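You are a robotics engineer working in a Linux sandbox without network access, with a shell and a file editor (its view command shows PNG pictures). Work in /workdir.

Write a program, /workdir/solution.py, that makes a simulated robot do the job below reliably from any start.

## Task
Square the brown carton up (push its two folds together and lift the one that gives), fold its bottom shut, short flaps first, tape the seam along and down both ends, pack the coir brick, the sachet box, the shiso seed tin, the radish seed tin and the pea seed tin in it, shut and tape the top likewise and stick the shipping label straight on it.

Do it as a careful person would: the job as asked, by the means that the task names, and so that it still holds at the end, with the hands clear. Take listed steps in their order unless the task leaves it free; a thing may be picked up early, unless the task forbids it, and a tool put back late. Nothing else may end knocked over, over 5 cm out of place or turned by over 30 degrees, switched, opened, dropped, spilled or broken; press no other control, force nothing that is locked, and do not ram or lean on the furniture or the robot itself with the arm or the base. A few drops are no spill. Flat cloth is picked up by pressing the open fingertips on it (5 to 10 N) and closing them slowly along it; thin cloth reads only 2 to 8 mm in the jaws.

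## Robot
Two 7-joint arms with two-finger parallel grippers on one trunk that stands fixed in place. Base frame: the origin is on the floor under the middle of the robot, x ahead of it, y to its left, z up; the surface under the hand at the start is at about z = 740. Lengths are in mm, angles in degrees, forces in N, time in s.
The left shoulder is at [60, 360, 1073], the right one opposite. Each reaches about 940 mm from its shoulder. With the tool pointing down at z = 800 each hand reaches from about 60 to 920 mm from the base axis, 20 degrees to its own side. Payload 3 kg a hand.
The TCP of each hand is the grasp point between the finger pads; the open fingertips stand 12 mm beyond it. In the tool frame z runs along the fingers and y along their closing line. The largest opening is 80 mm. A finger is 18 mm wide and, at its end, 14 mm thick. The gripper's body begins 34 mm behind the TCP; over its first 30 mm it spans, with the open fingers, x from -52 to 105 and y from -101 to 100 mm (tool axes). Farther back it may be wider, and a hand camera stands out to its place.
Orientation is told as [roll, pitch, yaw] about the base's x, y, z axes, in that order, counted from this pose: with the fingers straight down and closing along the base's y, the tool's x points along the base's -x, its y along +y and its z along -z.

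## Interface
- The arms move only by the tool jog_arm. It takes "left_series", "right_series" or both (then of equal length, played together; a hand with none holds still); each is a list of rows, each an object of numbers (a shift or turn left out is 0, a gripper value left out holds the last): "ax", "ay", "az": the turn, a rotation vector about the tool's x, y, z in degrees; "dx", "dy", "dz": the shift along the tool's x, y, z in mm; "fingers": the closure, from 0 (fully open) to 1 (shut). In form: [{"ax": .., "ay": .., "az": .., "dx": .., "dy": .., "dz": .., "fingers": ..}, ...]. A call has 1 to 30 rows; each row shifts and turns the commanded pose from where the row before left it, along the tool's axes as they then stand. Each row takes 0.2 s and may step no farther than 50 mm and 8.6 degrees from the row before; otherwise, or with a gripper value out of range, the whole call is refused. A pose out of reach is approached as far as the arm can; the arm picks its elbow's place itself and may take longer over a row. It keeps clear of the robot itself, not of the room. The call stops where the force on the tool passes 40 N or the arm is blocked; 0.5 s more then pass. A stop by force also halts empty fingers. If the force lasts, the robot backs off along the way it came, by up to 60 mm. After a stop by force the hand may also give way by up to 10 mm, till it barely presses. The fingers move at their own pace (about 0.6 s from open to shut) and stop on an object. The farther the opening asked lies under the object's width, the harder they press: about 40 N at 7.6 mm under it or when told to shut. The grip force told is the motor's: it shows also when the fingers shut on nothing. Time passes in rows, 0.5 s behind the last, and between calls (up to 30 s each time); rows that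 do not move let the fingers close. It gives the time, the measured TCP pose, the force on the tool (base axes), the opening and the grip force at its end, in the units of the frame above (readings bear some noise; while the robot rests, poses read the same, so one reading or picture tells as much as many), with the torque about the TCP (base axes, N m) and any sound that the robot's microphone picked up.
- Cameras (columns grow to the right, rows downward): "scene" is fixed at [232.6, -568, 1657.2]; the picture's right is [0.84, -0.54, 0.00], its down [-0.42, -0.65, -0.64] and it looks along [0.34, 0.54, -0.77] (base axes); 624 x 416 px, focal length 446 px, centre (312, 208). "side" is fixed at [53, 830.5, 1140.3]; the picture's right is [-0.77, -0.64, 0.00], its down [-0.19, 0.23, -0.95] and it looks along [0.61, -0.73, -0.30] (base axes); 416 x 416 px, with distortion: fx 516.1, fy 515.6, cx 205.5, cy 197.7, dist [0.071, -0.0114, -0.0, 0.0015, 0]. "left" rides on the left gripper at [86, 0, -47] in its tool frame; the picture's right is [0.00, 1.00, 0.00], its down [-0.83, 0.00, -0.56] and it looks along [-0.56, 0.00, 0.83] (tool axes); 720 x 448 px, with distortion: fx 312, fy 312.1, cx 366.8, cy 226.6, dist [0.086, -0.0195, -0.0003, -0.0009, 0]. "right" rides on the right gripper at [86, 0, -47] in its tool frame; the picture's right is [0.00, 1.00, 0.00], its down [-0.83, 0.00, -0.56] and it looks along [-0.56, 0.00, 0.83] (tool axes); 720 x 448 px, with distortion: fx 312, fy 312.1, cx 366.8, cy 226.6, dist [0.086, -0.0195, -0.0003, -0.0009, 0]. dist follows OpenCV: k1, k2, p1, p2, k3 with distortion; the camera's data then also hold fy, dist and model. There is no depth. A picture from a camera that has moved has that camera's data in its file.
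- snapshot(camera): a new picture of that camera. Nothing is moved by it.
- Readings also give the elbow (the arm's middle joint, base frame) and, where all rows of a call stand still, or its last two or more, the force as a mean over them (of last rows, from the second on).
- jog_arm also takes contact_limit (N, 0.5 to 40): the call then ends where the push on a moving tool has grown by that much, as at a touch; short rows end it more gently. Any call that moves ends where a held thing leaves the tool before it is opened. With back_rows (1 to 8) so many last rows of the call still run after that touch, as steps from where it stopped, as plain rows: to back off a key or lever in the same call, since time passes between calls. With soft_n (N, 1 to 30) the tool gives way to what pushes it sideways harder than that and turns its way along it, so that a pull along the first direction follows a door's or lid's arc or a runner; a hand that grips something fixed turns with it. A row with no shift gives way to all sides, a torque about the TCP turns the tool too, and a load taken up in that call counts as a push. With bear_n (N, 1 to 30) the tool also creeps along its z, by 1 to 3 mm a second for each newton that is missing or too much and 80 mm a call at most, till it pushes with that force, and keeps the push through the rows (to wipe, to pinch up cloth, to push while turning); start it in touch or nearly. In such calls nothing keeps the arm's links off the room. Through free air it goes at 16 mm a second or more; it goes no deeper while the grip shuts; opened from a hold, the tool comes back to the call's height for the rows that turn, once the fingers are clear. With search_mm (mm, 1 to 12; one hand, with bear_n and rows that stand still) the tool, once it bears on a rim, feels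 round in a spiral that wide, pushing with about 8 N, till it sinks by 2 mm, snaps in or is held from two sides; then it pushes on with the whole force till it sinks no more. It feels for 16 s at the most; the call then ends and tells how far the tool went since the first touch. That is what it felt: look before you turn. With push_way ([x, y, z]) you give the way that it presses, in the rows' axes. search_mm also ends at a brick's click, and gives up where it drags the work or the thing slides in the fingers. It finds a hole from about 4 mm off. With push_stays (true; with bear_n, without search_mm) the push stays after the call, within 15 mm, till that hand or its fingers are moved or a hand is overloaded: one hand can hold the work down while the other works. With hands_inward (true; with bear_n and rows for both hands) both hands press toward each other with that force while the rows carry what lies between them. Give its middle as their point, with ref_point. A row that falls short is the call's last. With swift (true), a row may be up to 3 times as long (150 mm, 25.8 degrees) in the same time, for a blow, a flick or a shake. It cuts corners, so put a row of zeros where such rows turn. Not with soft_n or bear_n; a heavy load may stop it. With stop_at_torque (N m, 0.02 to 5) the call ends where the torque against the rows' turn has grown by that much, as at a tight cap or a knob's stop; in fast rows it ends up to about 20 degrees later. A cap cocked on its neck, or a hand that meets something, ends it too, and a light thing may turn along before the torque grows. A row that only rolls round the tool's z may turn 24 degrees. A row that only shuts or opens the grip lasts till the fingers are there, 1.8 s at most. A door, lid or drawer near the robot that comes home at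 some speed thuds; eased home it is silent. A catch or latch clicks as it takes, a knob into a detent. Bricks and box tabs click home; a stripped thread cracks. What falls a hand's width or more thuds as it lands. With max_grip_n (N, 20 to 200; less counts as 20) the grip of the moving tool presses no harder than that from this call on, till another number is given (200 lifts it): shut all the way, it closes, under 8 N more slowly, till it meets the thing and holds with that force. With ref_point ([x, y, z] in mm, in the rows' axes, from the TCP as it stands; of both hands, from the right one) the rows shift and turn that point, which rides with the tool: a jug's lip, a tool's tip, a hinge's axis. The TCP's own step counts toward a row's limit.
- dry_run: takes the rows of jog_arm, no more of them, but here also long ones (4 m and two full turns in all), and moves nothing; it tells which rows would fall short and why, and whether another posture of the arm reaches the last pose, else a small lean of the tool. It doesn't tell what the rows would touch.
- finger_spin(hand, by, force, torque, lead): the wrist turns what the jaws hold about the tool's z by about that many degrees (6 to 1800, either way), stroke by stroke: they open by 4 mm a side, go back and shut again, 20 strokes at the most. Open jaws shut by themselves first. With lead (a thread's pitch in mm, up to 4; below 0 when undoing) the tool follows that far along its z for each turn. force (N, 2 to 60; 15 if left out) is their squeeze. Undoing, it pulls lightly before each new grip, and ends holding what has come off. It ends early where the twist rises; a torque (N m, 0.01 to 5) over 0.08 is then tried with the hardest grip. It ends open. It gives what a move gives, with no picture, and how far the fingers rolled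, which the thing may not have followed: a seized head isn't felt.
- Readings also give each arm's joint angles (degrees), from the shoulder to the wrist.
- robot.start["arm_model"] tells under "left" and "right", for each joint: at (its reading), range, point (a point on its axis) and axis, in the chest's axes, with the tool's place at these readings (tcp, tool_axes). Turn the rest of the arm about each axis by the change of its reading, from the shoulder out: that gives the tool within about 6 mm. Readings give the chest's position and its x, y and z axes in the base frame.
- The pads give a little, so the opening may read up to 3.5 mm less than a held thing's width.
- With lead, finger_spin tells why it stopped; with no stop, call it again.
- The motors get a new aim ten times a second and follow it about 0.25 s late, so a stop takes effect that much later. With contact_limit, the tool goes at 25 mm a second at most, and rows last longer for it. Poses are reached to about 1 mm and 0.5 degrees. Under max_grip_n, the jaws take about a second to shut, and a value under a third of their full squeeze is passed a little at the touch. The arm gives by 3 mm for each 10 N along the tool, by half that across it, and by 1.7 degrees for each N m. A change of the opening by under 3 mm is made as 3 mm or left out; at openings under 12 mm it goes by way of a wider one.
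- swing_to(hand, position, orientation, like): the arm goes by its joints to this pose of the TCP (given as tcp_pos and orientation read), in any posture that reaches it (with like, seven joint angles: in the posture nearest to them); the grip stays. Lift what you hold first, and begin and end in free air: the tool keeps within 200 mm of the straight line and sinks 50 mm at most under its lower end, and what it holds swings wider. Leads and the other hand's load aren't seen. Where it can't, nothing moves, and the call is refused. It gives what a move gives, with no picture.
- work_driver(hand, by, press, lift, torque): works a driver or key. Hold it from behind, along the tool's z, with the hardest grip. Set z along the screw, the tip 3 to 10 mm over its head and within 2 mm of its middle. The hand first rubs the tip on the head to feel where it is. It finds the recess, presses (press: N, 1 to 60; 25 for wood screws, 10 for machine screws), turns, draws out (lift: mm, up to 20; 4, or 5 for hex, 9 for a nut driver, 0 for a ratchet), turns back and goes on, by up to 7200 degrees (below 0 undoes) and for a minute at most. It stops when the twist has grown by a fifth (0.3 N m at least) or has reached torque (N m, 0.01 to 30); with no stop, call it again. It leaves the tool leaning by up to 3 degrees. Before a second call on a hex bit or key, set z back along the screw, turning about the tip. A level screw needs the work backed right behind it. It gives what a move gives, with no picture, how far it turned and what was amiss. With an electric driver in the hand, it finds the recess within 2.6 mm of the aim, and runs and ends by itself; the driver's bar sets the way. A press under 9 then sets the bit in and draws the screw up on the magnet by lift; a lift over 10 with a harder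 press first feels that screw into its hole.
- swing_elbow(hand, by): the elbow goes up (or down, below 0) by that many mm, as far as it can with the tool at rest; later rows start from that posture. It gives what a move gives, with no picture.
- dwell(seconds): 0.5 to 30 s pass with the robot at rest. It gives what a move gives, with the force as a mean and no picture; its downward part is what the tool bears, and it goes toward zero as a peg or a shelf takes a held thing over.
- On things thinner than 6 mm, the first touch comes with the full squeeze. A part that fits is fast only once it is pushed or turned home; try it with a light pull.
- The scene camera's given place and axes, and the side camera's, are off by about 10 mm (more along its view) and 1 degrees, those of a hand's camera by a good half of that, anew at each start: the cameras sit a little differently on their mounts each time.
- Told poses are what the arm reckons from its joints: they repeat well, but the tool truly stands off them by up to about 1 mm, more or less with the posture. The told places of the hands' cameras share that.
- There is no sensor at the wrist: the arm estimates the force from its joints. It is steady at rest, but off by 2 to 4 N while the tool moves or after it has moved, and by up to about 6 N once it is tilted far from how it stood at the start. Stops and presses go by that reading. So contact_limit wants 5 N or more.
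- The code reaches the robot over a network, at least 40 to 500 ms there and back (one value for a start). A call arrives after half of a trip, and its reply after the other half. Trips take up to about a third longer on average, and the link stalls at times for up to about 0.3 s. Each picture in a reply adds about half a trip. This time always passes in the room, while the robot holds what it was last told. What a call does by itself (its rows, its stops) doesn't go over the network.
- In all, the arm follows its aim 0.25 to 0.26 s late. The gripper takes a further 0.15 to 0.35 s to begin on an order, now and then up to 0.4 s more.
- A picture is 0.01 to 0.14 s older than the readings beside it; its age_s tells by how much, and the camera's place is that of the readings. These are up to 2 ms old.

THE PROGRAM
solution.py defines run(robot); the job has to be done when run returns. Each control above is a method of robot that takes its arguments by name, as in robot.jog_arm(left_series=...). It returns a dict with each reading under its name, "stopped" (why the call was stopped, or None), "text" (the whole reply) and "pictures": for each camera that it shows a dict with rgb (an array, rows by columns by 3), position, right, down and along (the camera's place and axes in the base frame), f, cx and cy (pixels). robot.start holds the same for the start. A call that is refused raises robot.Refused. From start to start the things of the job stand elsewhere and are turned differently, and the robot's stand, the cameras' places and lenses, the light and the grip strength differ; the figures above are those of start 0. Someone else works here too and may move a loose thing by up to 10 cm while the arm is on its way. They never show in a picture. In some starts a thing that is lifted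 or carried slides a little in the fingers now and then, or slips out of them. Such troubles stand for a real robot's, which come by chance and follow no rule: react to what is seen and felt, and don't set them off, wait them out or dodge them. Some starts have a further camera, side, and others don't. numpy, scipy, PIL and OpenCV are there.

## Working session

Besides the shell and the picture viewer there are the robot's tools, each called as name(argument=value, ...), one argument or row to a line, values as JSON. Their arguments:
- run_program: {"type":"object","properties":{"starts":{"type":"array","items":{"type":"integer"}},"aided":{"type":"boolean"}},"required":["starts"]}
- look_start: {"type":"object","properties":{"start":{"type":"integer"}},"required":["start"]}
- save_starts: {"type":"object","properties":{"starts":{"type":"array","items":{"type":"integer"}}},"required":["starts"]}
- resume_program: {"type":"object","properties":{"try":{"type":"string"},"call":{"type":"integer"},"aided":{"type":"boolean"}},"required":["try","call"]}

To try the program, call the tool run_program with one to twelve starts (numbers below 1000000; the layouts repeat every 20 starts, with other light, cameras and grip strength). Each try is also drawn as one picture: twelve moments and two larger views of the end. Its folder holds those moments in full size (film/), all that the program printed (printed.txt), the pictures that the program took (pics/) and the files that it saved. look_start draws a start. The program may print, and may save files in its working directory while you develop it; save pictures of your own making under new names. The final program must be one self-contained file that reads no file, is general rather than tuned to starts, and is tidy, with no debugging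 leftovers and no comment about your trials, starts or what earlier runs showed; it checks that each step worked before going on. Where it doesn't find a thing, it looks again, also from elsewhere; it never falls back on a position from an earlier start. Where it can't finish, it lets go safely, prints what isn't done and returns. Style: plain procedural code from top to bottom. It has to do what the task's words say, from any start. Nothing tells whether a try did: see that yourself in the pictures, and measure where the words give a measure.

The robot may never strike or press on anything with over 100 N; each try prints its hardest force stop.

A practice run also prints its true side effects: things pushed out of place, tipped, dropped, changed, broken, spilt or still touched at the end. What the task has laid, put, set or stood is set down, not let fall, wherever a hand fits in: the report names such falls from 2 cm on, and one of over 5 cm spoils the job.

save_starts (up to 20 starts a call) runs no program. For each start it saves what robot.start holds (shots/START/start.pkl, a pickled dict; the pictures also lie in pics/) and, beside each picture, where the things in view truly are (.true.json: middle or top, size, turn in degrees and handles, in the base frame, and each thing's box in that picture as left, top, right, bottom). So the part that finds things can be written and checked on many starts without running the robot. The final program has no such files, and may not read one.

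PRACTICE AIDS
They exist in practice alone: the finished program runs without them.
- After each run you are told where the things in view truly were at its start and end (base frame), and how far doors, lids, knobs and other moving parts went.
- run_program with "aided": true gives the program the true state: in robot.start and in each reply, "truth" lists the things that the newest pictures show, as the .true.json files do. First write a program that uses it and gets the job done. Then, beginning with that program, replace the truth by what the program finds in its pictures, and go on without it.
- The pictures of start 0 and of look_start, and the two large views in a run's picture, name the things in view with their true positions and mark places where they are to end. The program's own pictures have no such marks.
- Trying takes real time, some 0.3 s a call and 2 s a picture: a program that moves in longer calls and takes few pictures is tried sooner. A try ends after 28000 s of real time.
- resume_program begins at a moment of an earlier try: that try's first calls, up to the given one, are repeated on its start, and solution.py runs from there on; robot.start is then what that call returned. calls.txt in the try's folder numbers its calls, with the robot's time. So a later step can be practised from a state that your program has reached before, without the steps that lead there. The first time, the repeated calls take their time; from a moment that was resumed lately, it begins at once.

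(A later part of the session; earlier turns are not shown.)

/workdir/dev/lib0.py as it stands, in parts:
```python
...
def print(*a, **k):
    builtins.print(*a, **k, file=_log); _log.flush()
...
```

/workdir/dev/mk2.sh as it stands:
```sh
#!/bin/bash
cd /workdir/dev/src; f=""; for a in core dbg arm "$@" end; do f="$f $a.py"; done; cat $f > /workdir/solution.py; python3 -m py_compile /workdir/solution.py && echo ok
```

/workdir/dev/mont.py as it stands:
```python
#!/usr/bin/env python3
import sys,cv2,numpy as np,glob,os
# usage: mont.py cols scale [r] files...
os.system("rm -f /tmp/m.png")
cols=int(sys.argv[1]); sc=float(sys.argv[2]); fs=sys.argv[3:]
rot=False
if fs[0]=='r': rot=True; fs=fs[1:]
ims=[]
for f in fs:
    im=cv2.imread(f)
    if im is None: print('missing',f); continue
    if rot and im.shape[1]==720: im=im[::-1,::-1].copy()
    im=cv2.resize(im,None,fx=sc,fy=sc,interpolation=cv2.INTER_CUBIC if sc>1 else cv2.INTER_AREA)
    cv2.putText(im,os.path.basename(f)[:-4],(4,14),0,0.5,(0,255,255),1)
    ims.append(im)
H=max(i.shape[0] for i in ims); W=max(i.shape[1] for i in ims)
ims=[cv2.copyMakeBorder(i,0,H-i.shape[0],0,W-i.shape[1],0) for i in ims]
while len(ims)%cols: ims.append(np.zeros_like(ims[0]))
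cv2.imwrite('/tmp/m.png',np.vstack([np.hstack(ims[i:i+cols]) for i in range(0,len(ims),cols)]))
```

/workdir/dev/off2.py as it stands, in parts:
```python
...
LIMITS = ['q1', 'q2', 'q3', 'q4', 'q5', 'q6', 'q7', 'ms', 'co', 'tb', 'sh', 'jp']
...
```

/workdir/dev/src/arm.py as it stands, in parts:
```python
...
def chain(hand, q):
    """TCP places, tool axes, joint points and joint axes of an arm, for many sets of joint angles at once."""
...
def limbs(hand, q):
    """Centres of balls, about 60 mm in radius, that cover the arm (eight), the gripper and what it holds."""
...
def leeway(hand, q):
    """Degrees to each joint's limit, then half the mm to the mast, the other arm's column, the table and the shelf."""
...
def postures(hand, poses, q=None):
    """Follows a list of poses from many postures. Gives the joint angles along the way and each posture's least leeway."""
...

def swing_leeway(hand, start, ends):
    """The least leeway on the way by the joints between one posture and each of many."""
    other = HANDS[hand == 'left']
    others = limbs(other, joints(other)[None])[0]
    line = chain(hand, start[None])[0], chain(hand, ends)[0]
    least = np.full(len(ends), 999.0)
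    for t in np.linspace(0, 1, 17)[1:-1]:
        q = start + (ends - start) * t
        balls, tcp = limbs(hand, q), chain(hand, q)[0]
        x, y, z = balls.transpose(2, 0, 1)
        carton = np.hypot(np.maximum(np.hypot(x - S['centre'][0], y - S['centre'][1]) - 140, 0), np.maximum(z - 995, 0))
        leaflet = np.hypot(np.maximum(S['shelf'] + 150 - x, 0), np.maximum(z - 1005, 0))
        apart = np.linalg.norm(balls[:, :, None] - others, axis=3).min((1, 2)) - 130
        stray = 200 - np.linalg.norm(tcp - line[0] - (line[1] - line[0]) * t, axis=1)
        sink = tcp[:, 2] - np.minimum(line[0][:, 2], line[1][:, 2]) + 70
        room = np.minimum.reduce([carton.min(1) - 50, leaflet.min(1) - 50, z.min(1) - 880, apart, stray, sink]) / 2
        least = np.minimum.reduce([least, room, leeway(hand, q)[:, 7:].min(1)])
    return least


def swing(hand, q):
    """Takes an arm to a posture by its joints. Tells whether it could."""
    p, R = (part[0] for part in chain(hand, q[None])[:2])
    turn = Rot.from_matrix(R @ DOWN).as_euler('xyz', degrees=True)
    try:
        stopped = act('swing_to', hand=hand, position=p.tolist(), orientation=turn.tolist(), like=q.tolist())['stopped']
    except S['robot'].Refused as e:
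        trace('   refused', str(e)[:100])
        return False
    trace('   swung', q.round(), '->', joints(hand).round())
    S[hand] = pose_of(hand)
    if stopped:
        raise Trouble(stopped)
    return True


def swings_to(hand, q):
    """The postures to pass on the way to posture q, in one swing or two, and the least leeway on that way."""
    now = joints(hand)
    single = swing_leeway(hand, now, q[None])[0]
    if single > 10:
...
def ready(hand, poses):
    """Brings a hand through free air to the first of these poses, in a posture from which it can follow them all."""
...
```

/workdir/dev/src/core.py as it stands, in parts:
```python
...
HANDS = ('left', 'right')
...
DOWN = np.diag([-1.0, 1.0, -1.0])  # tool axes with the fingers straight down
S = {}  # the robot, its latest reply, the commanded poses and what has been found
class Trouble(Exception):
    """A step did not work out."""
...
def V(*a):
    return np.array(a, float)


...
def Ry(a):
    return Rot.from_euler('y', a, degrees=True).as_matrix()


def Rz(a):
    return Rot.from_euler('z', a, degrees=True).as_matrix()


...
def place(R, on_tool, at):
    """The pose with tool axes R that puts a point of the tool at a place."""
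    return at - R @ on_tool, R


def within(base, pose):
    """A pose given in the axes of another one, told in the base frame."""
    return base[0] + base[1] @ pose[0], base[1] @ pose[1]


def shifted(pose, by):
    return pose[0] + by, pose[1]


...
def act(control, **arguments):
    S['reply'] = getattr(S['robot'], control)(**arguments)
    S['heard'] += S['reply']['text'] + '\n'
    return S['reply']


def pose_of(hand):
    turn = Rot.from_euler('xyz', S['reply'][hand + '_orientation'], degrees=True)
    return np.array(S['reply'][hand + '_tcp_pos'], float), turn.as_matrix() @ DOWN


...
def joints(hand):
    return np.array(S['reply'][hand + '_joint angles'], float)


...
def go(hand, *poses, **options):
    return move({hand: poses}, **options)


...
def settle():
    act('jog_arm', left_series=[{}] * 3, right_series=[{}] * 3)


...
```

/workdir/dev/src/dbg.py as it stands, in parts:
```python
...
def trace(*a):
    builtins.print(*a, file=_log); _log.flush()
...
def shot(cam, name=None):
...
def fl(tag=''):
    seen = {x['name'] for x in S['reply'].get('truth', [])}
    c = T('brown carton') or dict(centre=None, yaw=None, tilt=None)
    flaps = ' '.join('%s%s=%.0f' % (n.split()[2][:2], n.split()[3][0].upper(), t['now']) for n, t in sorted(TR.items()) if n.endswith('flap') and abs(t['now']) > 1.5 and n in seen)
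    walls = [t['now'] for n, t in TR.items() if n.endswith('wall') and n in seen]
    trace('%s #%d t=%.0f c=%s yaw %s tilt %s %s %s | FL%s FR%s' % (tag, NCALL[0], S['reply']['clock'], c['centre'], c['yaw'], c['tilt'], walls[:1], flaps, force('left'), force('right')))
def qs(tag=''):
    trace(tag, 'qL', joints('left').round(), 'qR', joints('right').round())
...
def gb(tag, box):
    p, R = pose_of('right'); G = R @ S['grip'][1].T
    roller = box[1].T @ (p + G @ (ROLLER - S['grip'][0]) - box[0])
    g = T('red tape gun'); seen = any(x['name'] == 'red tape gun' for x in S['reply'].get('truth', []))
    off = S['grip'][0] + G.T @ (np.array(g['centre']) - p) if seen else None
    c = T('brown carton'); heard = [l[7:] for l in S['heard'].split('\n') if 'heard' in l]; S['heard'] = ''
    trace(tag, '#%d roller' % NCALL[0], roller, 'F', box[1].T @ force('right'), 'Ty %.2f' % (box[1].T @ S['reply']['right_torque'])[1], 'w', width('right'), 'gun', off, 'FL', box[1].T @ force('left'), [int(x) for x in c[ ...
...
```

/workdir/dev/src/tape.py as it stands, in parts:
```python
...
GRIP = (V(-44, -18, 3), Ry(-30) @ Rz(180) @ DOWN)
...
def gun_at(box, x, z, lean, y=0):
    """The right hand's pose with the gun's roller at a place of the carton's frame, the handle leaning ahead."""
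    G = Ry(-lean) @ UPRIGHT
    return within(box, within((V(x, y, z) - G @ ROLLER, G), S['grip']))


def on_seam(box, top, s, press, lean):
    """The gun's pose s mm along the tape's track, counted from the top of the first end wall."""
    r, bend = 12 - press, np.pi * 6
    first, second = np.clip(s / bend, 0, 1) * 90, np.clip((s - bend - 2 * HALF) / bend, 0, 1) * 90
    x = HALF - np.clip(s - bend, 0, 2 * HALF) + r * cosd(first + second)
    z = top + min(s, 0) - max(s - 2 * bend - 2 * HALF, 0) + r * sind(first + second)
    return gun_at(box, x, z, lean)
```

View /workdir/start0/pics/000_scene.png

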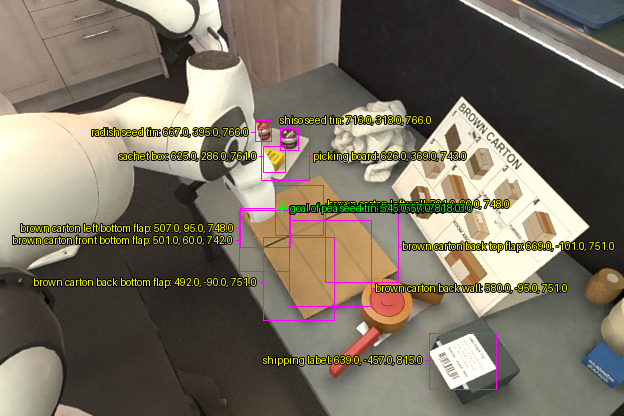

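```bash
cd /workdir/dev; cat off2.py k11.py; cat lay.py; cat tp.py; cat last.sh; tail -20 ../runs/061_start16/log.txt 2>/dev/null || ls ../runs | tail
```

```text
# offline harness on the src code
import pickle, sys
for _f in ('core', 'arm', 'carry', 'tape'): exec(open('/workdir/dev/src/%s.py' % _f).read())
np.set_printoptions(precision=0, suppress=True, linewidth=220)
_s = pickle.load(open('/workdir/shots/0/start.pkl', 'rb'))
S['load'] = dict(left=[], right=[]); S['model'] = _s['arm_model']; S['chest'] = V(0, 0, 1073); S['shelf'] = 690; S['centre'] = V(555, -35, 0)
LIMITS = ['q1', 'q2', 'q3', 'q4', 'q5', 'q6', 'q7', 'ms', 'co', 'tb', 'sh', 'jp']
trace = print
def best(h, poses, q=None):
    way, least = postures(h, poses, q)
    i = least.min(1).argmax()
    return round(least[i].min()), LIMITS[least[i].argmin()], way[i]
def free_best(h, poses, n=500, jump=22):
    """best least leeway with the elbow free"""
    low, high = np.transpose(S['model'][h]['range']); rng = np.random.default_rng(1)
    st = [poses[0]] + [between(a, b, t) for a, b in zip(poses, poses[1:]) for t in fractions(a, b, 50, 8)]
    val = None; hist = []
    for p in st:
        q, miss = solve(h, p, low + (high - low) * rng.uniform(0.05, 0.95, (n, 7)), 25, bounded=True)
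        if val is not None:
            keep = np.argsort(-val)[:n]
            q2, m2 = solve(h, p, prev[keep] + rng.normal(0, 4, (len(keep), 7)), 5); q, miss = np.vstack([q, q2]), np.r_[miss, m2]
        q = q[miss < 2]; lw = leeway(h, q); l = lw.min(1)
        ok = l > -10; q, l, lw = q[ok], l[ok], lw[ok]
        if len(q) == 0: return -99, '--', None
        if val is None: val = l; arg = None
        else:
            c = np.where(abs(q[:, None] - prev[None]).max(2) < jump, val[None], -99); arg = c.argmax(1)
            val = np.minimum(l, c.max(1))
        prev = q; hist.append((q, arg, lw))
    i = val.argmax(); b = val[i]; way = []; lws = []
    for q, arg, lw in hist[::-1]:
        way.append(q[i]); lws.append(lw[i])
        if arg is not None: i = arg[i]
    return round(b), LIMITS[np.min(lws, 0).argmin()], np.array(way[::-1])
exec(open('off2.py').read())
from multiprocessing import Pool
S['grip'] = GRIP
def job(a):
    y, psi = a; s = 'y %4d psi %3d: ' % a; l0, l1 = -52, 72
    for x in (430, 470, 520, 580, 640, 700):
        S['shelf'] = x + 30; ra, rb, rf = [], [], []
        for top in (919, 847):
            box = (V(x, y, 0), Rz(psi))
            P = lambda L: [on_seam(box, top, s_, 0, l) for s_, l in L]
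            A = P(((-50, l0), (0, l0), (30, -20), (240, -10))); B = P(((245, 55), (265, l1), (322, l1)))
            ra.append(best('right', A)[:2]); rb.append(best('right', B)[:2])
        s += ' %3d%s %3d%s |' % (*min(ra), *min(rb))
    return s
with Pool(2) as p:
    for s in p.map(job, [(y, psi) for y in (-160, -80, 0, 80) for psi in (0, -20, -35, -45, -55)]): print(s)
import json,glob,numpy as np
L={}
for i in range(20):
    tt={}
    for f in glob.glob(f'/workdir/shots/{i}/pics/*.true.json'):
        for t in json.load(open(f))['things']: tt[t['name']]=t
    L[i]=tt
if __name__=='__main__':
    for i,tt in L.items():
        print(i,' '.join('%s %s %d|'%(n.split()[-1][:6],[int(x) for x in tt[n]['centre'][:2]],tt[n]['yaw']) for n in ('brown carton','red tape gun','picking board','shipping label','carton leaflet') if n in tt))
    print({n for tt in L.values() for n in tt if 'carton ' not in n})
# tp.py pkl cx cy heading top : unfolds the tape's track
import sys, pickle
exec(open('/workdir/dev/vis.py').read())
def unfold(f, cx, cy, h, top):
    pic = pickle.load(open(f, 'rb')); R = Rot.from_euler('z', h, degrees=True).as_matrix()
    s, y = np.meshgrid(np.arange(-200, 200, 0.4), np.arange(-90, 90, 0.8))
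    x = np.clip(s, -113.75, 113.75); z = top - np.maximum(abs(s) - 113.75, 0)
    uv = project(pic, np.stack([x, y, z], -1) @ R.T + [cx, cy, 0]).astype(np.float32)
    im = cv2.remap(pic['rgb'][:, :, ::-1].copy(), uv[..., 0], uv[..., 1], cv2.INTER_CUBIC)
    for k in range(-200, 200, 10): cv2.line(im, (int((k + 200) / 0.4), 0), (int((k + 200) / 0.4), 14 if k % 50 == 0 else 6), (255, 255, 255))
    for k in (-113.75, 113.75): cv2.line(im, (int((k + 200) / 0.4), 200), (int((k + 200) / 0.4), 225), (0, 255, 0))
    return im
a = list(map(float, sys.argv[1:5]))
cv2.imwrite('/tmp/m.png', np.vstack([unfold(f, *a) for f in sys.argv[5:]]))
#!/bin/bash
ls -d /workdir/runs/* | tail -${1:-1} | head -1
150 19.7 22.1
200 19.6 22.1
p -2 #6 roller [ 91.7   0.4 933.9] F [-0.3  1.4  1.1] Ty 0.27 w 21.9 gun [ 3.1 -0.4  0.6] FL [-1.4  0.1 17.6] [614.0, 13.0, 866.0] 130.0 
   #7 t=456 ['heard: snap, rip']
p 1 #8 roller [ 90.    0.4 933.2] F [0.6 1.  5.8] Ty 0.62 w 21.9 gun [ 3.7 -1.2  0.4] FL [-1.1  0.3 17.5] [614.0, 13.0, 866.0] 130.0 
p 3 #10 roller [ 89.6   0.9 932.3] F [-0.4  1.   6.8] Ty 0.68 w 22.1 gun [ 3.5 -1.4  1. ] FL [-0.9 -0.  17. ] [614.0, 13.0, 866.0] 130.0 
s 70 #12 roller [ 59.8   0.9 932.1] F [1.  1.5 6.6] Ty 0.76 w 22.1 gun [ 3.3 -1.6  0.6] FL [-1.   0.3 16.9] [614.0, 13.0, 866.0] 130.0 
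s 100 #14 roller [ 29.8   1.3 931.9] F [0.5 1.2 6.1] Ty 0.66 w 22.1 gun [ 3.9 -1.1  0.8] FL [-0.9  0.3 17.2] [614.0, 13.0, 866.0] 130.0 
s 135 #16 roller [ -5.3   1.3 931.7] F [-0.   0.1  5.7] Ty 0.68 w 22.1 gun [ 3.7 -0.6  0.3] FL [-1.   0.3 17.1] [614.0, 13.0, 866.0] 130.0 
   #19 t=474 ['heard: snap']
up #19 roller [  -2.1    1.2 1040.5] F [-1.6  0.8 -1. ] Ty -0.04 w 21.9 gun [ 5.3 -0.5  1.6] FL [-1.1 -0.2 17.6] [614.0, 13.0, 866.0] 130.0 ['heard: snap']
let go #23 t=478 c=[614.0, 13.0, 866.0] yaw 130.0 tilt 90 [89.6] baB=90 frB=90 riB=91 | FL[ 1.4 -1.4 -0.7] FR[-1.2  1.9 -1.4]
ready left direct -99/jp
   best -99/jp
   #25 t=482 ['left hand out of reach, approached as far as the arm can: row 5 (row 5: the arm is stretched; short by 4.0 mm and 1.0 degrees)']
TROUBLE the left hand fell short of its aim
 qL [-130.  -59.  146.   40.   28.  114.  -16.] qR [ 54. -28. -50. 134.  51.  31. -66.]
 #25 t=482 c=[614.0, 13.0, 866.0] yaw 130.0 tilt 90 [89.6] baB=90 frB=90 riB=91 | FL[ 0.3 -0.5  0.3] FR[-0.7  0.9 -2.1]
left [ 607.4  -48.6 1005.8] [-6.0, 25.9, -44.8]
right [ 612.5 -306.5 1202.4] [36.2, -54.5, 9.2]
```

```bash
cd /workdir/dev; cat vis.py; cat src/t5.py
```

```text
import numpy as np, cv2
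from scipy.spatial.transform import Rotation as Rot
from scipy.optimize import least_squares

def camera_of(pic, fix=None):
    axes = np.column_stack([pic['right'], pic['down'], pic['along']])
    u, _, vt = np.linalg.svd(axes); axes = u @ vt
    place = np.array(pic['position'], float)
    if fix is None: fix = pic.get('fix', np.zeros(6))
    return place + axes @ fix[:3], axes @ Rot.from_rotvec(np.radians(fix[3:])).as_matrix()

def project(pic, P):
    place, axes = camera_of(pic)
    d = (np.asarray(P, float) - place) @ axes
    z = np.where(d[..., 2] > 1, d[..., 2], np.nan)
    x, y = d[..., 0] / z, d[..., 1] / z
    if pic.get('dist') is not None:
        k1, k2, p1, p2, k3 = pic['dist']
        r = x * x + y * y
        r = np.where(r < 3, r, np.nan)
        s = 1 + r * (k1 + r * (k2 + r * k3))
        x, y = x * s + 2 * p1 * x * y + p2 * (r + 2 * x * x), y * s + p1 * (r + 2 * y * y) + 2 * p2 * x * y
    return np.nan_to_num(np.stack([x * pic['f'] + pic['cx'], y * pic.get('fy', pic['f']) + pic['cy']], -1), nan=-999)

def rays(pic, uv):
    K = np.array([[pic['f'], 0, pic['cx']], [0, pic.get('fy', pic['f']), pic['cy']], [0, 0, 1]])
    n = cv2.undistortPointsIter(np.asarray(uv, float).reshape(-1, 1, 2), K, pic.get('dist'), None, None, (3, 20, 1e-6)).reshape(-1, 2)
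    place, axes = camera_of(pic)
    d = np.column_stack([n, np.ones(len(n))]) @ axes.T
    return place, d / np.linalg.norm(d, axis=1)[:, None]

def on_plane(pic, uv, z):
    o, d = rays(pic, uv)
    return o + d * ((z - o[2]) / d[:, 2])[:, None]

def finger_mask(pic):
    h, w = pic['rgb'].shape[:2]
    m = np.full((h, w), 255, np.uint8)
    cv2.fillPoly(m, [np.array([[60, 448], [150, 335], [265, 320], [265, 448]]), np.array([[470, 448], [470, 320], [590, 335], [680, 448]])], 0)
    return m

def plan_view(pic, z, centre, half, res):
    a = np.arange(-half, half, res)
    X, Y = np.meshgrid(centre[0] - a, centre[1] - a, indexing='ij')
    uv = project(pic, np.stack([X, Y, np.full_like(X, z)], -1)).astype(np.float32)
    return cv2.remap(pic['rgb'], uv[..., 0], uv[..., 1], cv2.INTER_CUBIC), cv2.remap(finger_mask(pic), uv[..., 0], uv[..., 1], cv2.INTER_NEAREST)

def calibrate(pics, centre, z=775, verbose=False):
    sift = cv2.SIFT_create(contrastThreshold=0.02, enable_precise_upscale=True)
    feats = []
    half, res = 330, 0.8
    for pic in pics:
        pic['fix'] = np.zeros(6)
        im, mask = plan_view(pic, z, centre, half, res)
        kp, des = sift.detectAndCompute(cv2.cvtColor(im, cv2.COLOR_RGB2GRAY), cv2.erode(mask, np.ones((15, 15))))
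        keep = [i for i, k in enumerate(kp) if k.size < 14]
        pt = np.array([kp[i].pt for i in keep])
        P = np.column_stack([centre[0] + half - pt[:, 1] * res, centre[1] + half - pt[:, 0] * res, np.full(len(pt), z)])
        place, axes = camera_of(pic)
        d = (P - place) @ axes
        feats.append((P, d / np.linalg.norm(d, axis=1)[:, None], des[keep]))
    pairs = []
    for i in range(len(pics)):
        for j in range(i):
            near = (np.linalg.norm(feats[i][0][:, None] - feats[j][0][None], axis=2) < 60).astype(np.uint8)
            m = [a[0] for a in cv2.BFMatcher().knnMatch(feats[i][2], feats[j][2], k=2, mask=near) if len(a) == 2 and a[0].distance < min(0.7 * a[1].distance, 230)]
            if m: pairs.append((i, j, feats[i][1][[a.queryIdx for a in m]], feats[j][1][[a.trainIdx for a in m]]))
    def errors(fix):
        cams = [camera_of(p, fix) for p in pics]
        out = []
        for i, j, a, b in pairs:
            a, b = a @ cams[i][1].T, b @ cams[j][1].T
            base = cams[i][0] - cams[j][0]
            spread = np.hypot(np.linalg.norm(np.cross(base, a), axis=1), np.linalg.norm(np.cross(base, b), axis=1))
            out.append(np.cross(a, b) @ base / spread * pics[i]['f'])
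        return np.concatenate(out)
    fix = np.zeros(6)
    prior = np.array([5, 5, 7, .6, .6, .6])
    for scale in (10, 6, 3, 2, 1, 1, 0.6, 0.6):
        weight = 1 / (1 + (errors(fix) / scale) ** 2)
        fix = least_squares(lambda f: np.concatenate([errors(f) * weight, f / prior * 2]), fix).x
    e = errors(fix)
    if verbose: print('n', len(e), 'inl', (abs(e) < 1).sum(), 'med', np.median(abs(e)).round(2), 'before', np.median(abs(errors(np.zeros(6)))).round(2), 'fix', fix.round(2), [len(p[2]) for p in pairs])
    for p in pics: p['fix'] = fix
    return fix
import re
def trial():
    S['shelf'] = 690; S['centre'] = V(555, -36, 0); S['grip'] = GRIP
    go('left', (V(560, 150, 1000), Rz(-90) @ DOWN))
    box = (V(555, -36, 0), Rz(-50))
    p = on_seam(box, 1000, -30, 0, -48)
    w, l = postures('right', [p], V(-48, 50, 52, 104, 65, 44, -65)[None])
    q, _ = solve('right', p, V(-48, 50, 52, 104, 65, 44, -65)[None], 20)
    swing('right', q[0])
    leans = (45, 50, 55, 60, 65, 70)
    for y in (-180, -110, -40, 10):
        for h in (-30, -40, -50, -60, -70):
            s = 'y %4d h %d: ' % (y, h)
            for x in (440, 490, 540, 600, 660, 710):
                res = []
                for top in (919, 847):
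                    box = (V(x, y, 0), Rz(h))
                    path = [on_seam(box, top, s_, 0, l) for s_, l in ((-30, -48), (30, -35), (140, -10), (200, 15), (245, 40))] + [on_seam(box, top, 315, 0, l) for l in leans]
                    t = S['robot'].dry_run(right_series=[row(a, b) for a, b in zip([S['right']] + path, path)])['text']
                    m = re.search(r'\(row (\d+): ([^;]*);', t)
                    if not m: res.append('70  ')
                    else:
                        k = int(m.group(1)) - 7; why = m.group(2)
                        res.append(('%2d' % leans[k] if k >= 0 else 'r' + m.group(1)) + ('A ' if 'other arm' in why else 'B ' if 'body' in why else 'j' + why[6] if 'joint' in why else '? '))
                s += ' %s/%s|' % tuple(res)
            trace(s)
```

```bash
cd /workdir/dev/src; cat > t8.py <<'EOF'
def hold_pose(box, x, z):
    return within(box, place(Ry(-10) @ DOWN, V(9, 0, 12), V(x, 0, z)))
def trial():
    box = (V(555, -36, 0), Rz(-50)); top = 918.75; S['grip'] = GRIP; S['shelf'] = 690; S['centre'] = box[0]
    S['load']['right'] = [GRIP[1].T @ (at - GRIP[0]) for at in (V(36, 10, 0), V(115, -35, 0))]
    shot('right'); qs(); gb('start', box); trace(S['left'][0])
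    go('left', shifted(hold_pose(box, -50, 1020), V(0, 250, 0)))
    go('right', on_seam(box, top, 125, -25, -20), mm=25)
    go('right', on_seam(box, top, 125, 3, -20), mm=5); settle(); gb('down', box)
    for s_, l in ((160, -15), (200, -10), (230, -5), (243, -5)):
        go('right', on_seam(box, top, s_, 3, l), mm=8); settle(); gb('s %d' % s_, box)
    go('right', on_seam(box, top, 243, -30, -5), mm=15); gb('up', box); qs()
    go('right', on_seam(box, top, 243, -130, -5), mm=30); gb('up', box)
    way = [gun_at(box, -150, top + 130, 60), gun_at(box, -150, top + 20, 70), gun_at(box, -130, top - 55, 70)]
    ready('right', way); qs('B'); gb('over', box)
    ready('left', [hold_pose(box, 20, 1020), hold_pose(box, 20, 912)]); qs()
    go('left', hold_pose(box, 20, 945), opening=64, mm=15)
    go('left', hold_pose(box, 20, 911), mm=5); settle(); shot('side', 's1'); fl('held')
    go('right', on_seam(box, top, 275, -20, 70), mm=25); settle(); gb('near', box); shot('scene', 'c0'); qs(); shot('right', 'g1'); shot('left', 'l1')
    for p in (-6, -3, -1, 1, 3, 5):
        go('right', on_seam(box, top, 275, p, 70), mm=4); settle(); gb('p %d' % p, box)
    for s_ in (268, 285, 300, 320):
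        go('right', on_seam(box, top, s_, 5, 70), mm=4); settle(); gb('s %d' % s_, box)
    shot('side', 's2'); shot('scene', 'c1'); qs()
    go('right', on_seam(box, top, 320, -25, 70), way[0], mm=20); gb('away', box)
    go('left', hold_pose(box, 20, 1020), mm=20); shot('left', 'l2')
    go('right', shifted(S['right'], V(0, -250, 60)))
    go('left', within(box, (V(-140, 0, 1010), DOWN))); shot('left', 'l3')
EOF
../mk2.sh carry tape t8
```

```text
ok
```

resume_program(
  try="061_start16",
  call=271,
  aided=true,
)

```text
start 16: the program ran to its end; ended at 513 s after 25 calls; force stops 0; side effects: kit gun is still touched; picture: runs/064_start16/film.png
truly, at the start (base frame, mm): brown carton middle [560.0, 105.0, 742.0], turned -90.0 degrees; coir brick middle [514.0, 429.0, 763.0], turned 44.0 degrees; brown carton inside top [515.0, 105.0, 818.0], turned -90.0 degrees; sachet box middle [606.0, 323.0, 761.0], turned 37.0 degrees; shiso seed tin middle [691.0, 368.0, 766.0], turned 33.0 degrees; radish seed tin middle [631.0, 438.0, 766.0], turned 43.0 degrees; pea seed tin middle [571.0, 507.0, 766.0], turned 53.0 degrees; shipping label middle [622.0, -400.0, 815.0], turned -90.0 degrees; brown carton back bottom flap middle [471.0, -45.0, 751.0], turned to 0.0 degrees (shut 90.0, open 0.0); brown carton right bottom flap middle [475.0, -80.0, 744.0], turned to -0.0 degrees (shut 90.0, open 0.0); brown carton back wall middle [560.0, -45.0, 751.0], turned to 178.0 degrees (shut 90.0, open 0.0); brown carton right wall middle [560.0, -80.0, 744.0], turned to 2.0 degrees (shut 90.0, open 0.0); picking board middle [595.0, 406.0, 743.0], turned 41.0 degrees; brown carton back top flap middle [649.0, -45.0, 751.0], turned to 0.0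 degrees (shut 90.0, open 0.0); brown carton right top flap middle [645.0, -80.0, 744.0], turned to -0.0 degrees (shut 90.0, open 0.0); brown carton front bottom flap middle [471.0, 105.0, 742.0], turned to 0.0 degrees (shut 90.0, open 0.0)
truly, at the end (base frame, mm): brown carton middle [617.0, 9.0, 866.0], turned 130.0 degrees; coir brick middle [514.0, 429.0, 763.0], turned 44.0 degrees; brown carton inside top [559.0, -41.0, 911.0], turned 130.0 degrees; sachet box middle [606.0, 323.0, 761.0], turned 37.0 degrees; shiso seed tin middle [691.0, 368.0, 766.0], turned 33.0 degrees; radish seed tin middle [631.0, 438.0, 766.0], turned 43.0 degrees; pea seed tin middle [571.0, 507.0, 766.0], turned 53.0 degrees; shipping label middle [622.0, -400.0, 815.0], turned -90.0 degrees; red tape gun middle [478.0, 51.0, 1174.0], turned -52.0 degrees; brown carton right bottom flap middle [511.0, 15.0, 912.0], turned to 91.1 degrees (shut 90.0, open 0.0); brown carton right wall middle [486.0, 44.0, 866.0], turned to 89.6 degrees (shut 90.0, open 0.0); brown carton front bottom flap middle [588.0, -16.0, 917.0], turned to 90.4 degrees (shut 90.0, open 0.0); brown carton right top flap middle [487.0, 44.0, 782.0], turned to 1.0 degrees (shut 90.0, open 0.0); brown carton back bottom flap middle [529.0, -66.0, 917.0], turned to 90.3 degrees (shut 90.0, open 0.0); picking board middle [595.0, 406.0, 743.0], turned 41.0 degrees; brown carton front top flap middle [617.0, 8.0, 778.0], turned to 0.5 degrees (shut 90.0, open 0.0)
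truly, parts that move: brown carton back bottom flap turns from 90 (shut) to 0 (open) degrees: 0 at the start, 0 to 90.4 on the way, 90.3 at the end; brown carton right bottom flap turns from 90 (shut) to 0 (open) degrees: -0 at the start, -0 to 91.1 on the way, 91.1 at the end; brown carton back wall turns from 90 (shut) to 0 (open) degrees: 178 at the start, 90.4 to 178 on the way, 90.4 at the end; brown carton right wall turns from 90 (shut) to 0 (open) degrees: 2 at the start, 2 to 89.6 on the way, 89.6 at the end; brown carton back top flap turns from 90 (shut) to 0 (open) degrees: 0 at the start, 0 to 0 on the way, 0 at the end; brown carton right top flap turns from 90 (shut) to 0 (open) degrees: -0 at the start, -0 to 1.1 on the way, 1 at the end; brown carton front bottom flap turns from 90 (shut) to 0 (open) degrees: 0 at the start, 0 to 90.4 on the way, 90.4 at the end; brown carton front top flap turns from 90 (shut) to 0 (open) degrees: 0.5 at the start, 0.5 to 0.5 on the way, 0.5 at the end
```

```bash
cd /workdir; d=$(dev/last.sh); echo $d; cat $d/log.txt
```

```text
/workdir/runs/064_start16
 qL [-100.  -14.  137.  124.   18.   38.  -25.] qR [ 55. -28. -50. 134.  51.  31. -66.]
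start #1 roller [ 150.4 -126.4 1039.5] F [-2.4  0.3 -1.1] Ty -0.12 w 21.9 gun [ 5.6 -1.2  1.2] FL [ 1.5  0.1 -0.6] [614, 13] 130 
[526.1  -3.  974.3]
down #5 roller [  5.5   0.2 932.8] F [-0.4  1.7  7.7] Ty 0.66 w 22.4 gun [ 5.7 -1.2  1. ] FL [1.1 0.8 0.1] [614, 13] 130 ['rip']
s 160 #7 roller [-29.8  -1.6 932.2] F [-1.1  0.8  4.4] Ty 0.62 w 22.4 gun [ 5.5 -2.7  1.5] FL [ 1.1  0.7 -0.2] [614, 13] 130 ['rip']
s 200 #9 roller [-69.9  -1.2 932.4] F [-0.1  1.1  7.2] Ty 0.70 w 22.7 gun [ 5.6 -2.4  1. ] FL [ 1.1  0.7 -0.2] [614, 13] 130 ['rip']
s 230 #11 roller [-99.9  -0.4 932.9] F [-0.8  0.6  8.5] Ty 0.77 w 22.7 gun [ 6.1 -3.   1.4] FL [ 1.2  0.6 -0.1] [610, 18] 130 ['rip']
s 243 #13 roller [-114.7   -0.7  932.2] F [-1.7  0.6  6.6] Ty 0.66 w 22.7 gun [ 6.3 -2.7  0.8] FL [0.9 0.6 0.4] [603, 26] 130 
up #14 roller [-110.3   -1.7  961.4] F [-2.5  1.1 -2.4] Ty 0.06 w 21.9 gun [ 5.3 -0.5  0.5] FL [0.8 0.5 0. ] [617, 9] 130 
 qL [-116.   20.  129.  141.  -13.   44.  -27.] qR [  80.   -6.  -35.  119.  150.   -7. -146.]
   #15 t=506 ['heard: snap']
up #15 roller [-110.2   -2.6 1060.9] F [-1.4  0.8 -2. ] Ty 0.14 w 21.9 gun [ 5.8 -0.7  1.4] FL [0.9 0.4 0.1] [617, 9] 130 ['snap']
ready right direct -28/q6
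   best 22/co
   plan 10 2 8
   refused it found no way there; nothing moved
   plan 10 2 10
   refused it found no way there; nothing moved
   plan 9 2 7
   refused it found no way there; nothing moved
   plan 9 2 6
   refused it found no way there; nothing moved
   plan 7 2 4
   refused it found no way there; nothing moved
   #16 t=511 ['right hand out of reach, approached as far as the arm can: row 4 (row 4: joint 6 at its end (1 is at the shoulder); short by 17.0 mm and 5.0 degrees)']
TROUBLE the right hand fell short of its aim
 qL [-116.   20.  129.  141.  -13.   44.  -27.] qR [  91.   -1.  -25.  115.  104.  -33. -110.]
 #16 t=511 c=[617.0, 9.0, 866.0] yaw 130.0 tilt 90 [89.6] baB=90 frB=90 riB=91 | FL[ 1.1 -0.1  0.2] FR[ 0.3  2.8 -1.6]
left [ 526.2  246.8 1032.6] [-0.2, -10.2, -49.8]
right [ 455.6   73.8 1215. ] [-35.1, -55.3, 70.1]
```

```bash
cd /workdir/dev; cat > k13.py <<'EOF'
exec(open('off2.py').read())
S['grip'] = GRIP
S['load']['right'] = [GRIP[1].T @ (at - GRIP[0]) for at in (V(36, 10, 0), V(115, -35, 0))]
box = (V(555, -36, 0), Rz(-50)); top = 918.75
def show(tag, way):
    w, least = postures('right', way); m = least.min(1); seen = []
    print(tag)
    for i in np.argsort(-m):
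        if m[i] > 0 and all(abs(w[i, 0] - s).max() > 30 for s in seen) and len(seen) < 8:
            seen.append(w[i, 0]); print('  ', round(m[i]), LIMITS[least[i].argmin()], w[i, 0], w[i, -1], 'elbow', chain('right', w[i, -1:])[2][0, 3])
show('A', [gun_at(box, 170, top + 130, -48), gun_at(box, 150, top - 50, -48), on_seam(box, top, 0, 0, -48), on_seam(box, top, 30, 0, -20), on_seam(box, top, 200, 0, -15)])
show('B', [gun_at(box, -90, top + 130, 45), gun_at(box, -90, top + 10, 45), gun_at(box, -130, top + 20, 70), gun_at(box, -130, top - 55, 70)])
gun = (V(570, -254, 769), Rz(10)); pick = within(gun, GRIP)
show('pick', [shifted(pick, V(0, 0, 280)), pick])
EOF
OMP_NUM_THREADS=1 python3 k13.py; python3 - <<'EOF'
import pickle
s=pickle.load(open('/workdir/shots/0/start.pkl','rb'))
print(s['arm_model']['right'])
EOF
```

```text
A
   44 q4 [ 12.  18. -21. 100.  86.  68. -60.] [  39.   -5.   -3.  130.  116.   12. -105.] elbow [ 106. -328. 1395.]
   44 q4 [-14.  17.   9. 100.  78.  61. -59.] [   7.   -6.   28.  130.  115.   15. -103.] elbow [  97. -316. 1395.]
   42 q4 [-41.  22.  42. 101.  69.  53. -57.] [-30. -12.  63. 132. 114.  21. -97.] elbow [  72. -282. 1390.]
   40 q6 [ 43.  29. -61. 100. 100.  82. -59.] [  95.   -8.  -57.  128.  119.    7. -113.] elbow [ 129. -355. 1392.]
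   34 q6 [ 123.  -30. -117.  102.   56.   44.  -52.] [ 110.  -13.  -71.  126.  124.    3. -122.] elbow [ 148. -375. 1387.]
   31 ms [-128.  -45.  100.  101.  114.   96.  -56.] [-56. -57.  76. 137. 123.  58. -74.] elbow [ -13. -104. 1262.]
   13 q6 [-69.  69.  91. 106. -11.  30. -12.] [-63.  23.  93. 145. -13. -20.   1.] elbow [ 186. -428. 1366.]
   13 q6 [111. -70. -89. 106. -12.  30. -12.] [117. -22. -87. 144. -14. -20.   1.] elbow [ 186. -428. 1367.]
B
   31 co [ -57.   23.  124.  128. -101.   54.   56.] [-55. -36. 124. 123. -92.  44.  78.] elbow [ -13. -139. 1302.]
   31 co [ 120.  -21.  -54.  128. -100.   53.   56.] [123.  34. -53. 123. -94.  46.  78.] elbow [  -2. -142. 1308.]
   31 co [ -3. -20.  53. 128. -79.  21.  56.] [  21.   37.   58.  126. -124.   90.   65.] elbow [ 245. -214. 1299.]
   31 co [ 28. -13.  27. 128. -87.  31.  58.] [  41.   26.   36.  125. -115.   79.   71.] elbow [ 179. -193. 1327.]
   31 co [ 84. -12. -24. 128. -94.  41.  58.] [  91.   23.  -17.  124. -104.   62.   76.] elbow [  82. -165. 1334.]
   13 q5 [ -21.   78.  115.  133. -135.  102.   36.] [   4.   71.   78.  130. -151.  112.   45.] elbow [ 358. -259. 1162.]
   5 q3 [-145.   12. -159.  128.  -88.   33.   58.] [-133.  -25. -150.  125. -113.   76.   71.] elbow [ 165. -189. 1331.]
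   0 ms [-23. -38.  66. 133. -49.   5.  38.] [-36. -76.  98. 128. -46.   8.  58.] elbow [-142. -112. 1140.]
pick
   24 q4 [  79.  -55.  -67.  148.  -77.   49. -130.] [ 111.  -60. -119.  141. -131.   38.  -96.] elbow [ 231. -610. 1196.]
   24 q4 [ -99.   59.  112.  148.  -80.   53. -129.] [ -72.   65.   63.  141. -131.   41. -100.] elbow [ 222. -625. 1175.]
   4 q2 [ -86.   90.  112.  148.  -95.   83. -128.] [ -87.   95.   67.  145. -137.   64. -122.] elbow [ 150. -668. 1013.]
   2 q2 [  94.  -92.  -68.  148.  -96.   85. -128.] [  92.  -97. -113.  146. -138.   65. -123.] elbow [ 145. -667. 1002.]
   1 q6 [-87.   9. 105. 122. 157. -32.  22.] [ 40.  30. -23. 131. 152.  10.  42.] elbow [ 253. -242. 1309.]
   0 q5 [ 111.    6. -107.  121. -164.  -31.  -16.] [ -22.   30.   24.  131. -152.   10.  -43.] elbow [ 281. -412. 1308.]
{'at': [35.59, -13.14, 5.63, 136.64, 1.54, 56.43, 40.22], 'range': [[-164.0, 164.0], [-99.0, 99.0], [-164.0, 164.0], [6.0, 174.0], [-164.0, 164.0], [-33.0, 179.0], [-209.0, 119.0]], 'point': [[60.0, -360.0, 0.0], [60.0, -360.0, 0.0], [1.6, -401.8, 307.7], [61.9, -348.7, 326.4], [339.6, -110.9, 182.8], [339.6, -110.9, 182.8], [406.8, -54.0, 75.9]], 'axis': [[0.0, 0.0, 1.0], [-0.582, 0.8132, 0.0], [-0.1848, -0.1323, 0.9738], [-0.6569, 0.7537, -0.0223], [0.6362, 0.5382, -0.5528], [-0.6458, 0.7635, 0.0001], [0.0001, 0.0002, -1.0]], 'slides': [False, False, False, False, False, False, False], 'tcp': [406.8, -54.0, -24.1], 'tool_axes': [[-1.0, -0.0001, -0.0001], [-0.0001, 1.0, 0.0002], [0.0001, 0.0002, -1.0]]}
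```

```bash
cd /workdir; python3 dev/mont.py 2 1 runs/064_start16/stop_scene.png runs/064_start16/stop_side.png runs/064_start16/stop_left.png runs/064_start16/stop_right.png
```

```text
(no output)
```

View /tmp/m.png

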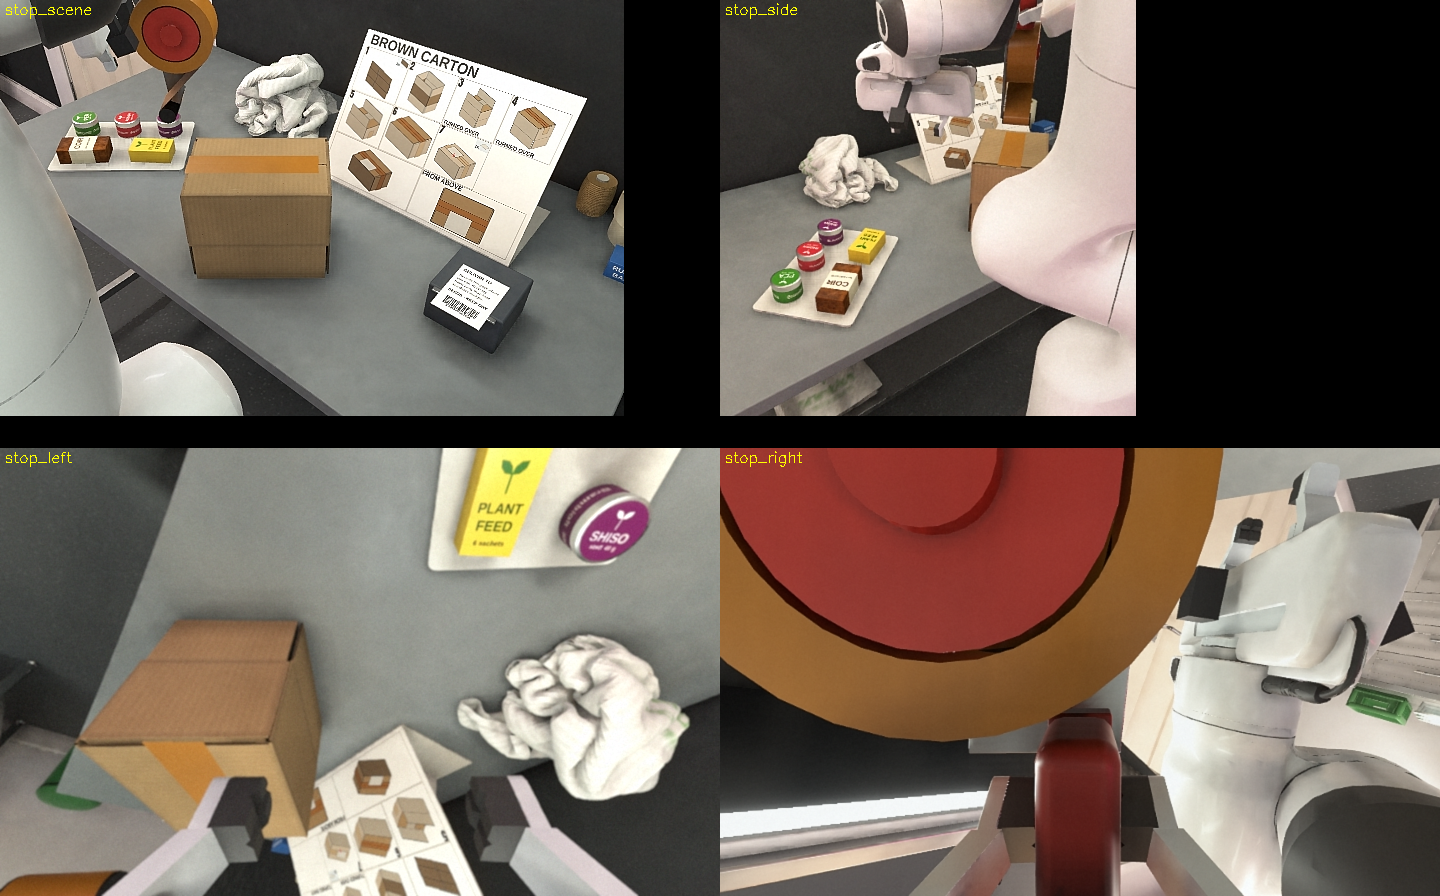

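```bash
cd /workdir/dev/src; python3 - <<'EOF'
s = open('arm.py').read()
i = s.index('def swing_leeway')
s = s[:i] + '''def swing_leeway(hand, start, ends):
    """The least leeway on the way by the joints between one posture and each of many."""
    other = HANDS[hand == 'left']
    others = limbs(other, joints(other)[None])[0]
    least = np.full(len(ends), 999.0)
    for t in np.linspace(0, 1, 17)[1:-1]:
        q = start + (ends - start) * t
        balls = limbs(hand, q)
        x, y, z = balls.transpose(2, 0, 1)
        carton = np.hypot(np.maximum(np.hypot(x - S['centre'][0], y - S['centre'][1]) - 140, 0), np.maximum(z - 995, 0))
        leaflet = np.hypot(np.maximum(S['shelf'] + 150 - x, 0), np.maximum(z - 1005, 0))
        apart = np.linalg.norm(balls[:, :, None] - others, axis=3).min((1, 2)) - 130
        room = np.minimum.reduce([carton.min(1) - 50, leaflet.min(1) - 50, z.min(1) - 880, apart]) / 2
        least = np.minimum.reduce([least, room, leeway(hand, q)[:, 7:].min(1)])
    return least


def swing(hand, q):
    """Takes an arm to a posture along the straight way of its joints, in short swings. Tells whether it got there."""
    start = joints(hand)
    count = int(np.ceil(abs(q - start).max() / 45))
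    for step in np.linspace(start, q, count + 1)[1:]:
        p, R = (part[0] for part in chain(hand, step[None])[:2])
        turn = Rot.from_matrix(R @ DOWN).as_euler('xyz', degrees=True)
        try:
            stopped = act('swing_to', hand=hand, position=p.tolist(), orientation=turn.tolist(), like=step.tolist())['stopped']
        except S['robot'].Refused as e:
            trace('   refused', step.round(), p.round(), str(e)[:100])
            continue
        trace('   swung', step.round(), '->', joints(hand).round(), p.round(), 't=%.0f' % S['reply']['clock'])
        S[hand] = pose_of(hand)
        if stopped:
            raise Trouble(stopped)
        if abs(joints(hand) - step).max() > 60:
            break
    return abs(joints(hand) - q).max() < 25


def swings_to(hand, q, seed):
    """The postures to pass on the way to posture q, in one swing or two, and the least leeway on that way."""
    now = joints(hand)
    single = swing_leeway(hand, now, q[None])[0]
    if single > 15 and not seed:
        return [q], single
    low, high = np.transpose(S['model'][hand]['range'])
    halts = np.clip((now + q) / 2 + np.random.default_rng(seed).normal(0, 25, (400, 7)), low + 15, high - 15)
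    least = np.minimum(swing_leeway(hand, now, halts), swing_leeway(hand, q, halts))
    return ([halts[least.argmax()], q], least.max()) if seed or least.max() > single + 3 else ([q], single)


def ready(hand, poses):
    """Brings a hand through free air to the first of these poses, in a posture from which it can follow them all."""
    for attempt in range(4):
        now = joints(hand)
        direct = postures(hand, [S[hand]] + poses, now[None])[1]
        trace('ready', hand, 'direct %.0f/%s' % (direct.min(), LIMITS[direct.argmin()]))
        direct = direct.min()
        if direct > 12:
            break
        way, least = postures(hand, poses)
        trace('   best %.0f/%s' % (least.min(1).max(), LIMITS[least[least.min(1).argmax()].argmin()]))
        first, along = way[:, 0], least.min(1)
        merit = np.minimum(along, 20) - 0.012 * abs(first - now).sum(1)
        plans = []
        for i in np.argsort(-merit):
            if along[i] > direct + 2 and len(plans) < 5 and all(abs(first[i] - plan[1][-1]).max() > 25 for plan in plans):
                halts, room = swings_to(hand, first[i], attempt)
                plans.append((min(merit[i], room + 5) - len(halts), halts, room))
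        if not plans:
            break
        merit, halts, room = max(plans, key=lambda plan: plan[0])
        trace('   plan', round(merit), len(halts), round(room))
        if room > -5 and all(swing(hand, q) for q in halts):
            break
    go(hand, poses[0])


def ready_both(pairs):
    for hand, poses in zip(HANDS, zip(*pairs)):
        ready(hand, list(poses))
'''
open('arm.py', 'w').write(s)
EOF
cat > t8.py <<'EOF'
def hold_pose(box, x, z):
    return within(box, place(Ry(-10) @ DOWN, V(9, 0, 12), V(x, 0, z)))
def trial():
    box = (V(555, -36, 0), Rz(-50)); top = 918.75; S['grip'] = GRIP; S['shelf'] = 690; S['centre'] = box[0]
    S['load']['right'] = [GRIP[1].T @ (at - GRIP[0]) for at in (V(36, 10, 0), V(115, -35, 0))]
    shot('right'); qs(); gb('start', box); trace(S['left'][0])
    go('left', shifted(hold_pose(box, -50, 1020), V(0, 350, 0)))
    go('right', on_seam(box, top, 125, -25, -20), mm=25)
    go('right', on_seam(box, top, 125, 3, -20), mm=5); settle(); gb('down', box)
    for s_, l in ((160, -15), (205, -10)):
        go('right', on_seam(box, top, s_, 3, l), mm=8); settle(); gb('s %d' % s_, box)
    go('right', on_seam(box, top, 205, -30, -10), mm=15); gb('up', box); qs()
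    go('right', on_seam(box, top, 150, -130, -10), mm=30); gb('up', box)
    way = [gun_at(box, -80, top + 130, 45), gun_at(box, -80, top + 10, 45), gun_at(box, -130, top + 20, 70), gun_at(box, -130, top - 55, 70)]
    ready('right', way); qs('B'); gb('over', box)
    ready('left', [hold_pose(box, 60, 1020), hold_pose(box, 60, 912)]); qs()
    shot('scene', 'c0'); shot('side', 's0')
EOF
../mk2.sh carry tape t8
```

```text
ok
```

resume_program(
  try="061_start16",
  call=271,
  aided=true,
)

```text
start 16: the program ran to its end; ended at 525 s after 27 calls; force stops 0; side effects: kit gun is still touched; picture: runs/065_start16/film.png
truly, at the start (base frame, mm): brown carton middle [560.0, 105.0, 742.0], turned -90.0 degrees; coir brick middle [514.0, 429.0, 763.0], turned 44.0 degrees; brown carton inside top [515.0, 105.0, 818.0], turned -90.0 degrees; sachet box middle [606.0, 323.0, 761.0], turned 37.0 degrees; shiso seed tin middle [691.0, 368.0, 766.0], turned 33.0 degrees; radish seed tin middle [631.0, 438.0, 766.0], turned 43.0 degrees; pea seed tin middle [571.0, 507.0, 766.0], turned 53.0 degrees; shipping label middle [622.0, -400.0, 815.0], turned -90.0 degrees; brown carton back bottom flap middle [471.0, -45.0, 751.0], turned to 0.0 degrees (shut 90.0, open 0.0); brown carton right bottom flap middle [475.0, -80.0, 744.0], turned to -0.0 degrees (shut 90.0, open 0.0); brown carton back wall middle [560.0, -45.0, 751.0], turned to 178.0 degrees (shut 90.0, open 0.0); brown carton right wall middle [560.0, -80.0, 744.0], turned to 2.0 degrees (shut 90.0, open 0.0); picking board middle [595.0, 406.0, 743.0], turned 41.0 degrees; brown carton back top flap middle [649.0, -45.0, 751.0], turned to 0.0 degrees (shut 90.0, open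 0.0); brown carton right top flap middle [645.0, -80.0, 744.0], turned to -0.0 degrees (shut 90.0, open 0.0); brown carton front bottom flap middle [471.0, 105.0, 742.0], turned to 0.0 degrees (shut 90.0, open 0.0)
truly, at the end (base frame, mm): brown carton middle [614.0, 13.0, 866.0], turned 130.0 degrees; coir brick middle [514.0, 429.0, 763.0], turned 44.0 degrees; brown carton inside top [555.0, -36.0, 911.0], turned 130.0 degrees; sachet box middle [606.0, 323.0, 761.0], turned 37.0 degrees; shiso seed tin middle [691.0, 368.0, 766.0], turned 33.0 degrees; radish seed tin middle [631.0, 438.0, 766.0], turned 43.0 degrees; pea seed tin middle [571.0, 507.0, 766.0], turned 53.0 degrees; shipping label middle [622.0, -400.0, 815.0], turned -90.0 degrees; red tape gun middle [445.0, 61.0, 1160.0], turned -93.0 degrees; brown carton right bottom flap middle [507.0, 20.0, 912.0], turned to 91.1 degrees (shut 90.0, open 0.0); brown carton front bottom flap middle [585.0, -11.0, 917.0], turned to 90.4 degrees (shut 90.0, open 0.0); brown carton right wall middle [482.0, 49.0, 866.0], turned to 89.6 degrees (shut 90.0, open 0.0); brown carton back bottom flap middle [525.0, -61.0, 917.0], turned to 90.3 degrees (shut 90.0, open 0.0); brown carton left bottom flap middle [602.0, -92.0, 913.0], turned to 91.1 degrees (shut 90.0, open 0.0); brown carton back wall middle [496.0, -85.0, 866.0], turned to 90.4 degrees (shut 90.0, open 0.0); brown carton right top flap middle [483.0, 49.0, 782.0], turned to 1.1 degrees (shut 90.0, open 0.0)
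truly, parts that move: brown carton back bottom flap turns from 90 (shut) to 0 (open) degrees: 0 at the start, 0 to 90.4 on the way, 90.3 at the end; brown carton right bottom flap turns from 90 (shut) to 0 (open) degrees: -0 at the start, -0 to 91.1 on the way, 91.1 at the end; brown carton back wall turns from 90 (shut) to 0 (open) degrees: 178 at the start, 90.4 to 178 on the way, 90.4 at the end; brown carton right wall turns from 90 (shut) to 0 (open) degrees: 2 at the start, 2 to 89.6 on the way, 89.6 at the end; brown carton back top flap turns from 90 (shut) to 0 (open) degrees: 0 at the start, 0 to 0 on the way, 0 at the end; brown carton right top flap turns from 90 (shut) to 0 (open) degrees: -0 at the start, -0 to 1.1 on the way, 1.1 at the end; brown carton front bottom flap turns from 90 (shut) to 0 (open) degrees: 0 at the start, 0 to 90.4 on the way, 90.4 at the end; brown carton front top flap turns from 90 (shut) to 0 (open) degrees: 0.5 at the start, 0.5 to 0.5 on the way, 0.5 at the end
```

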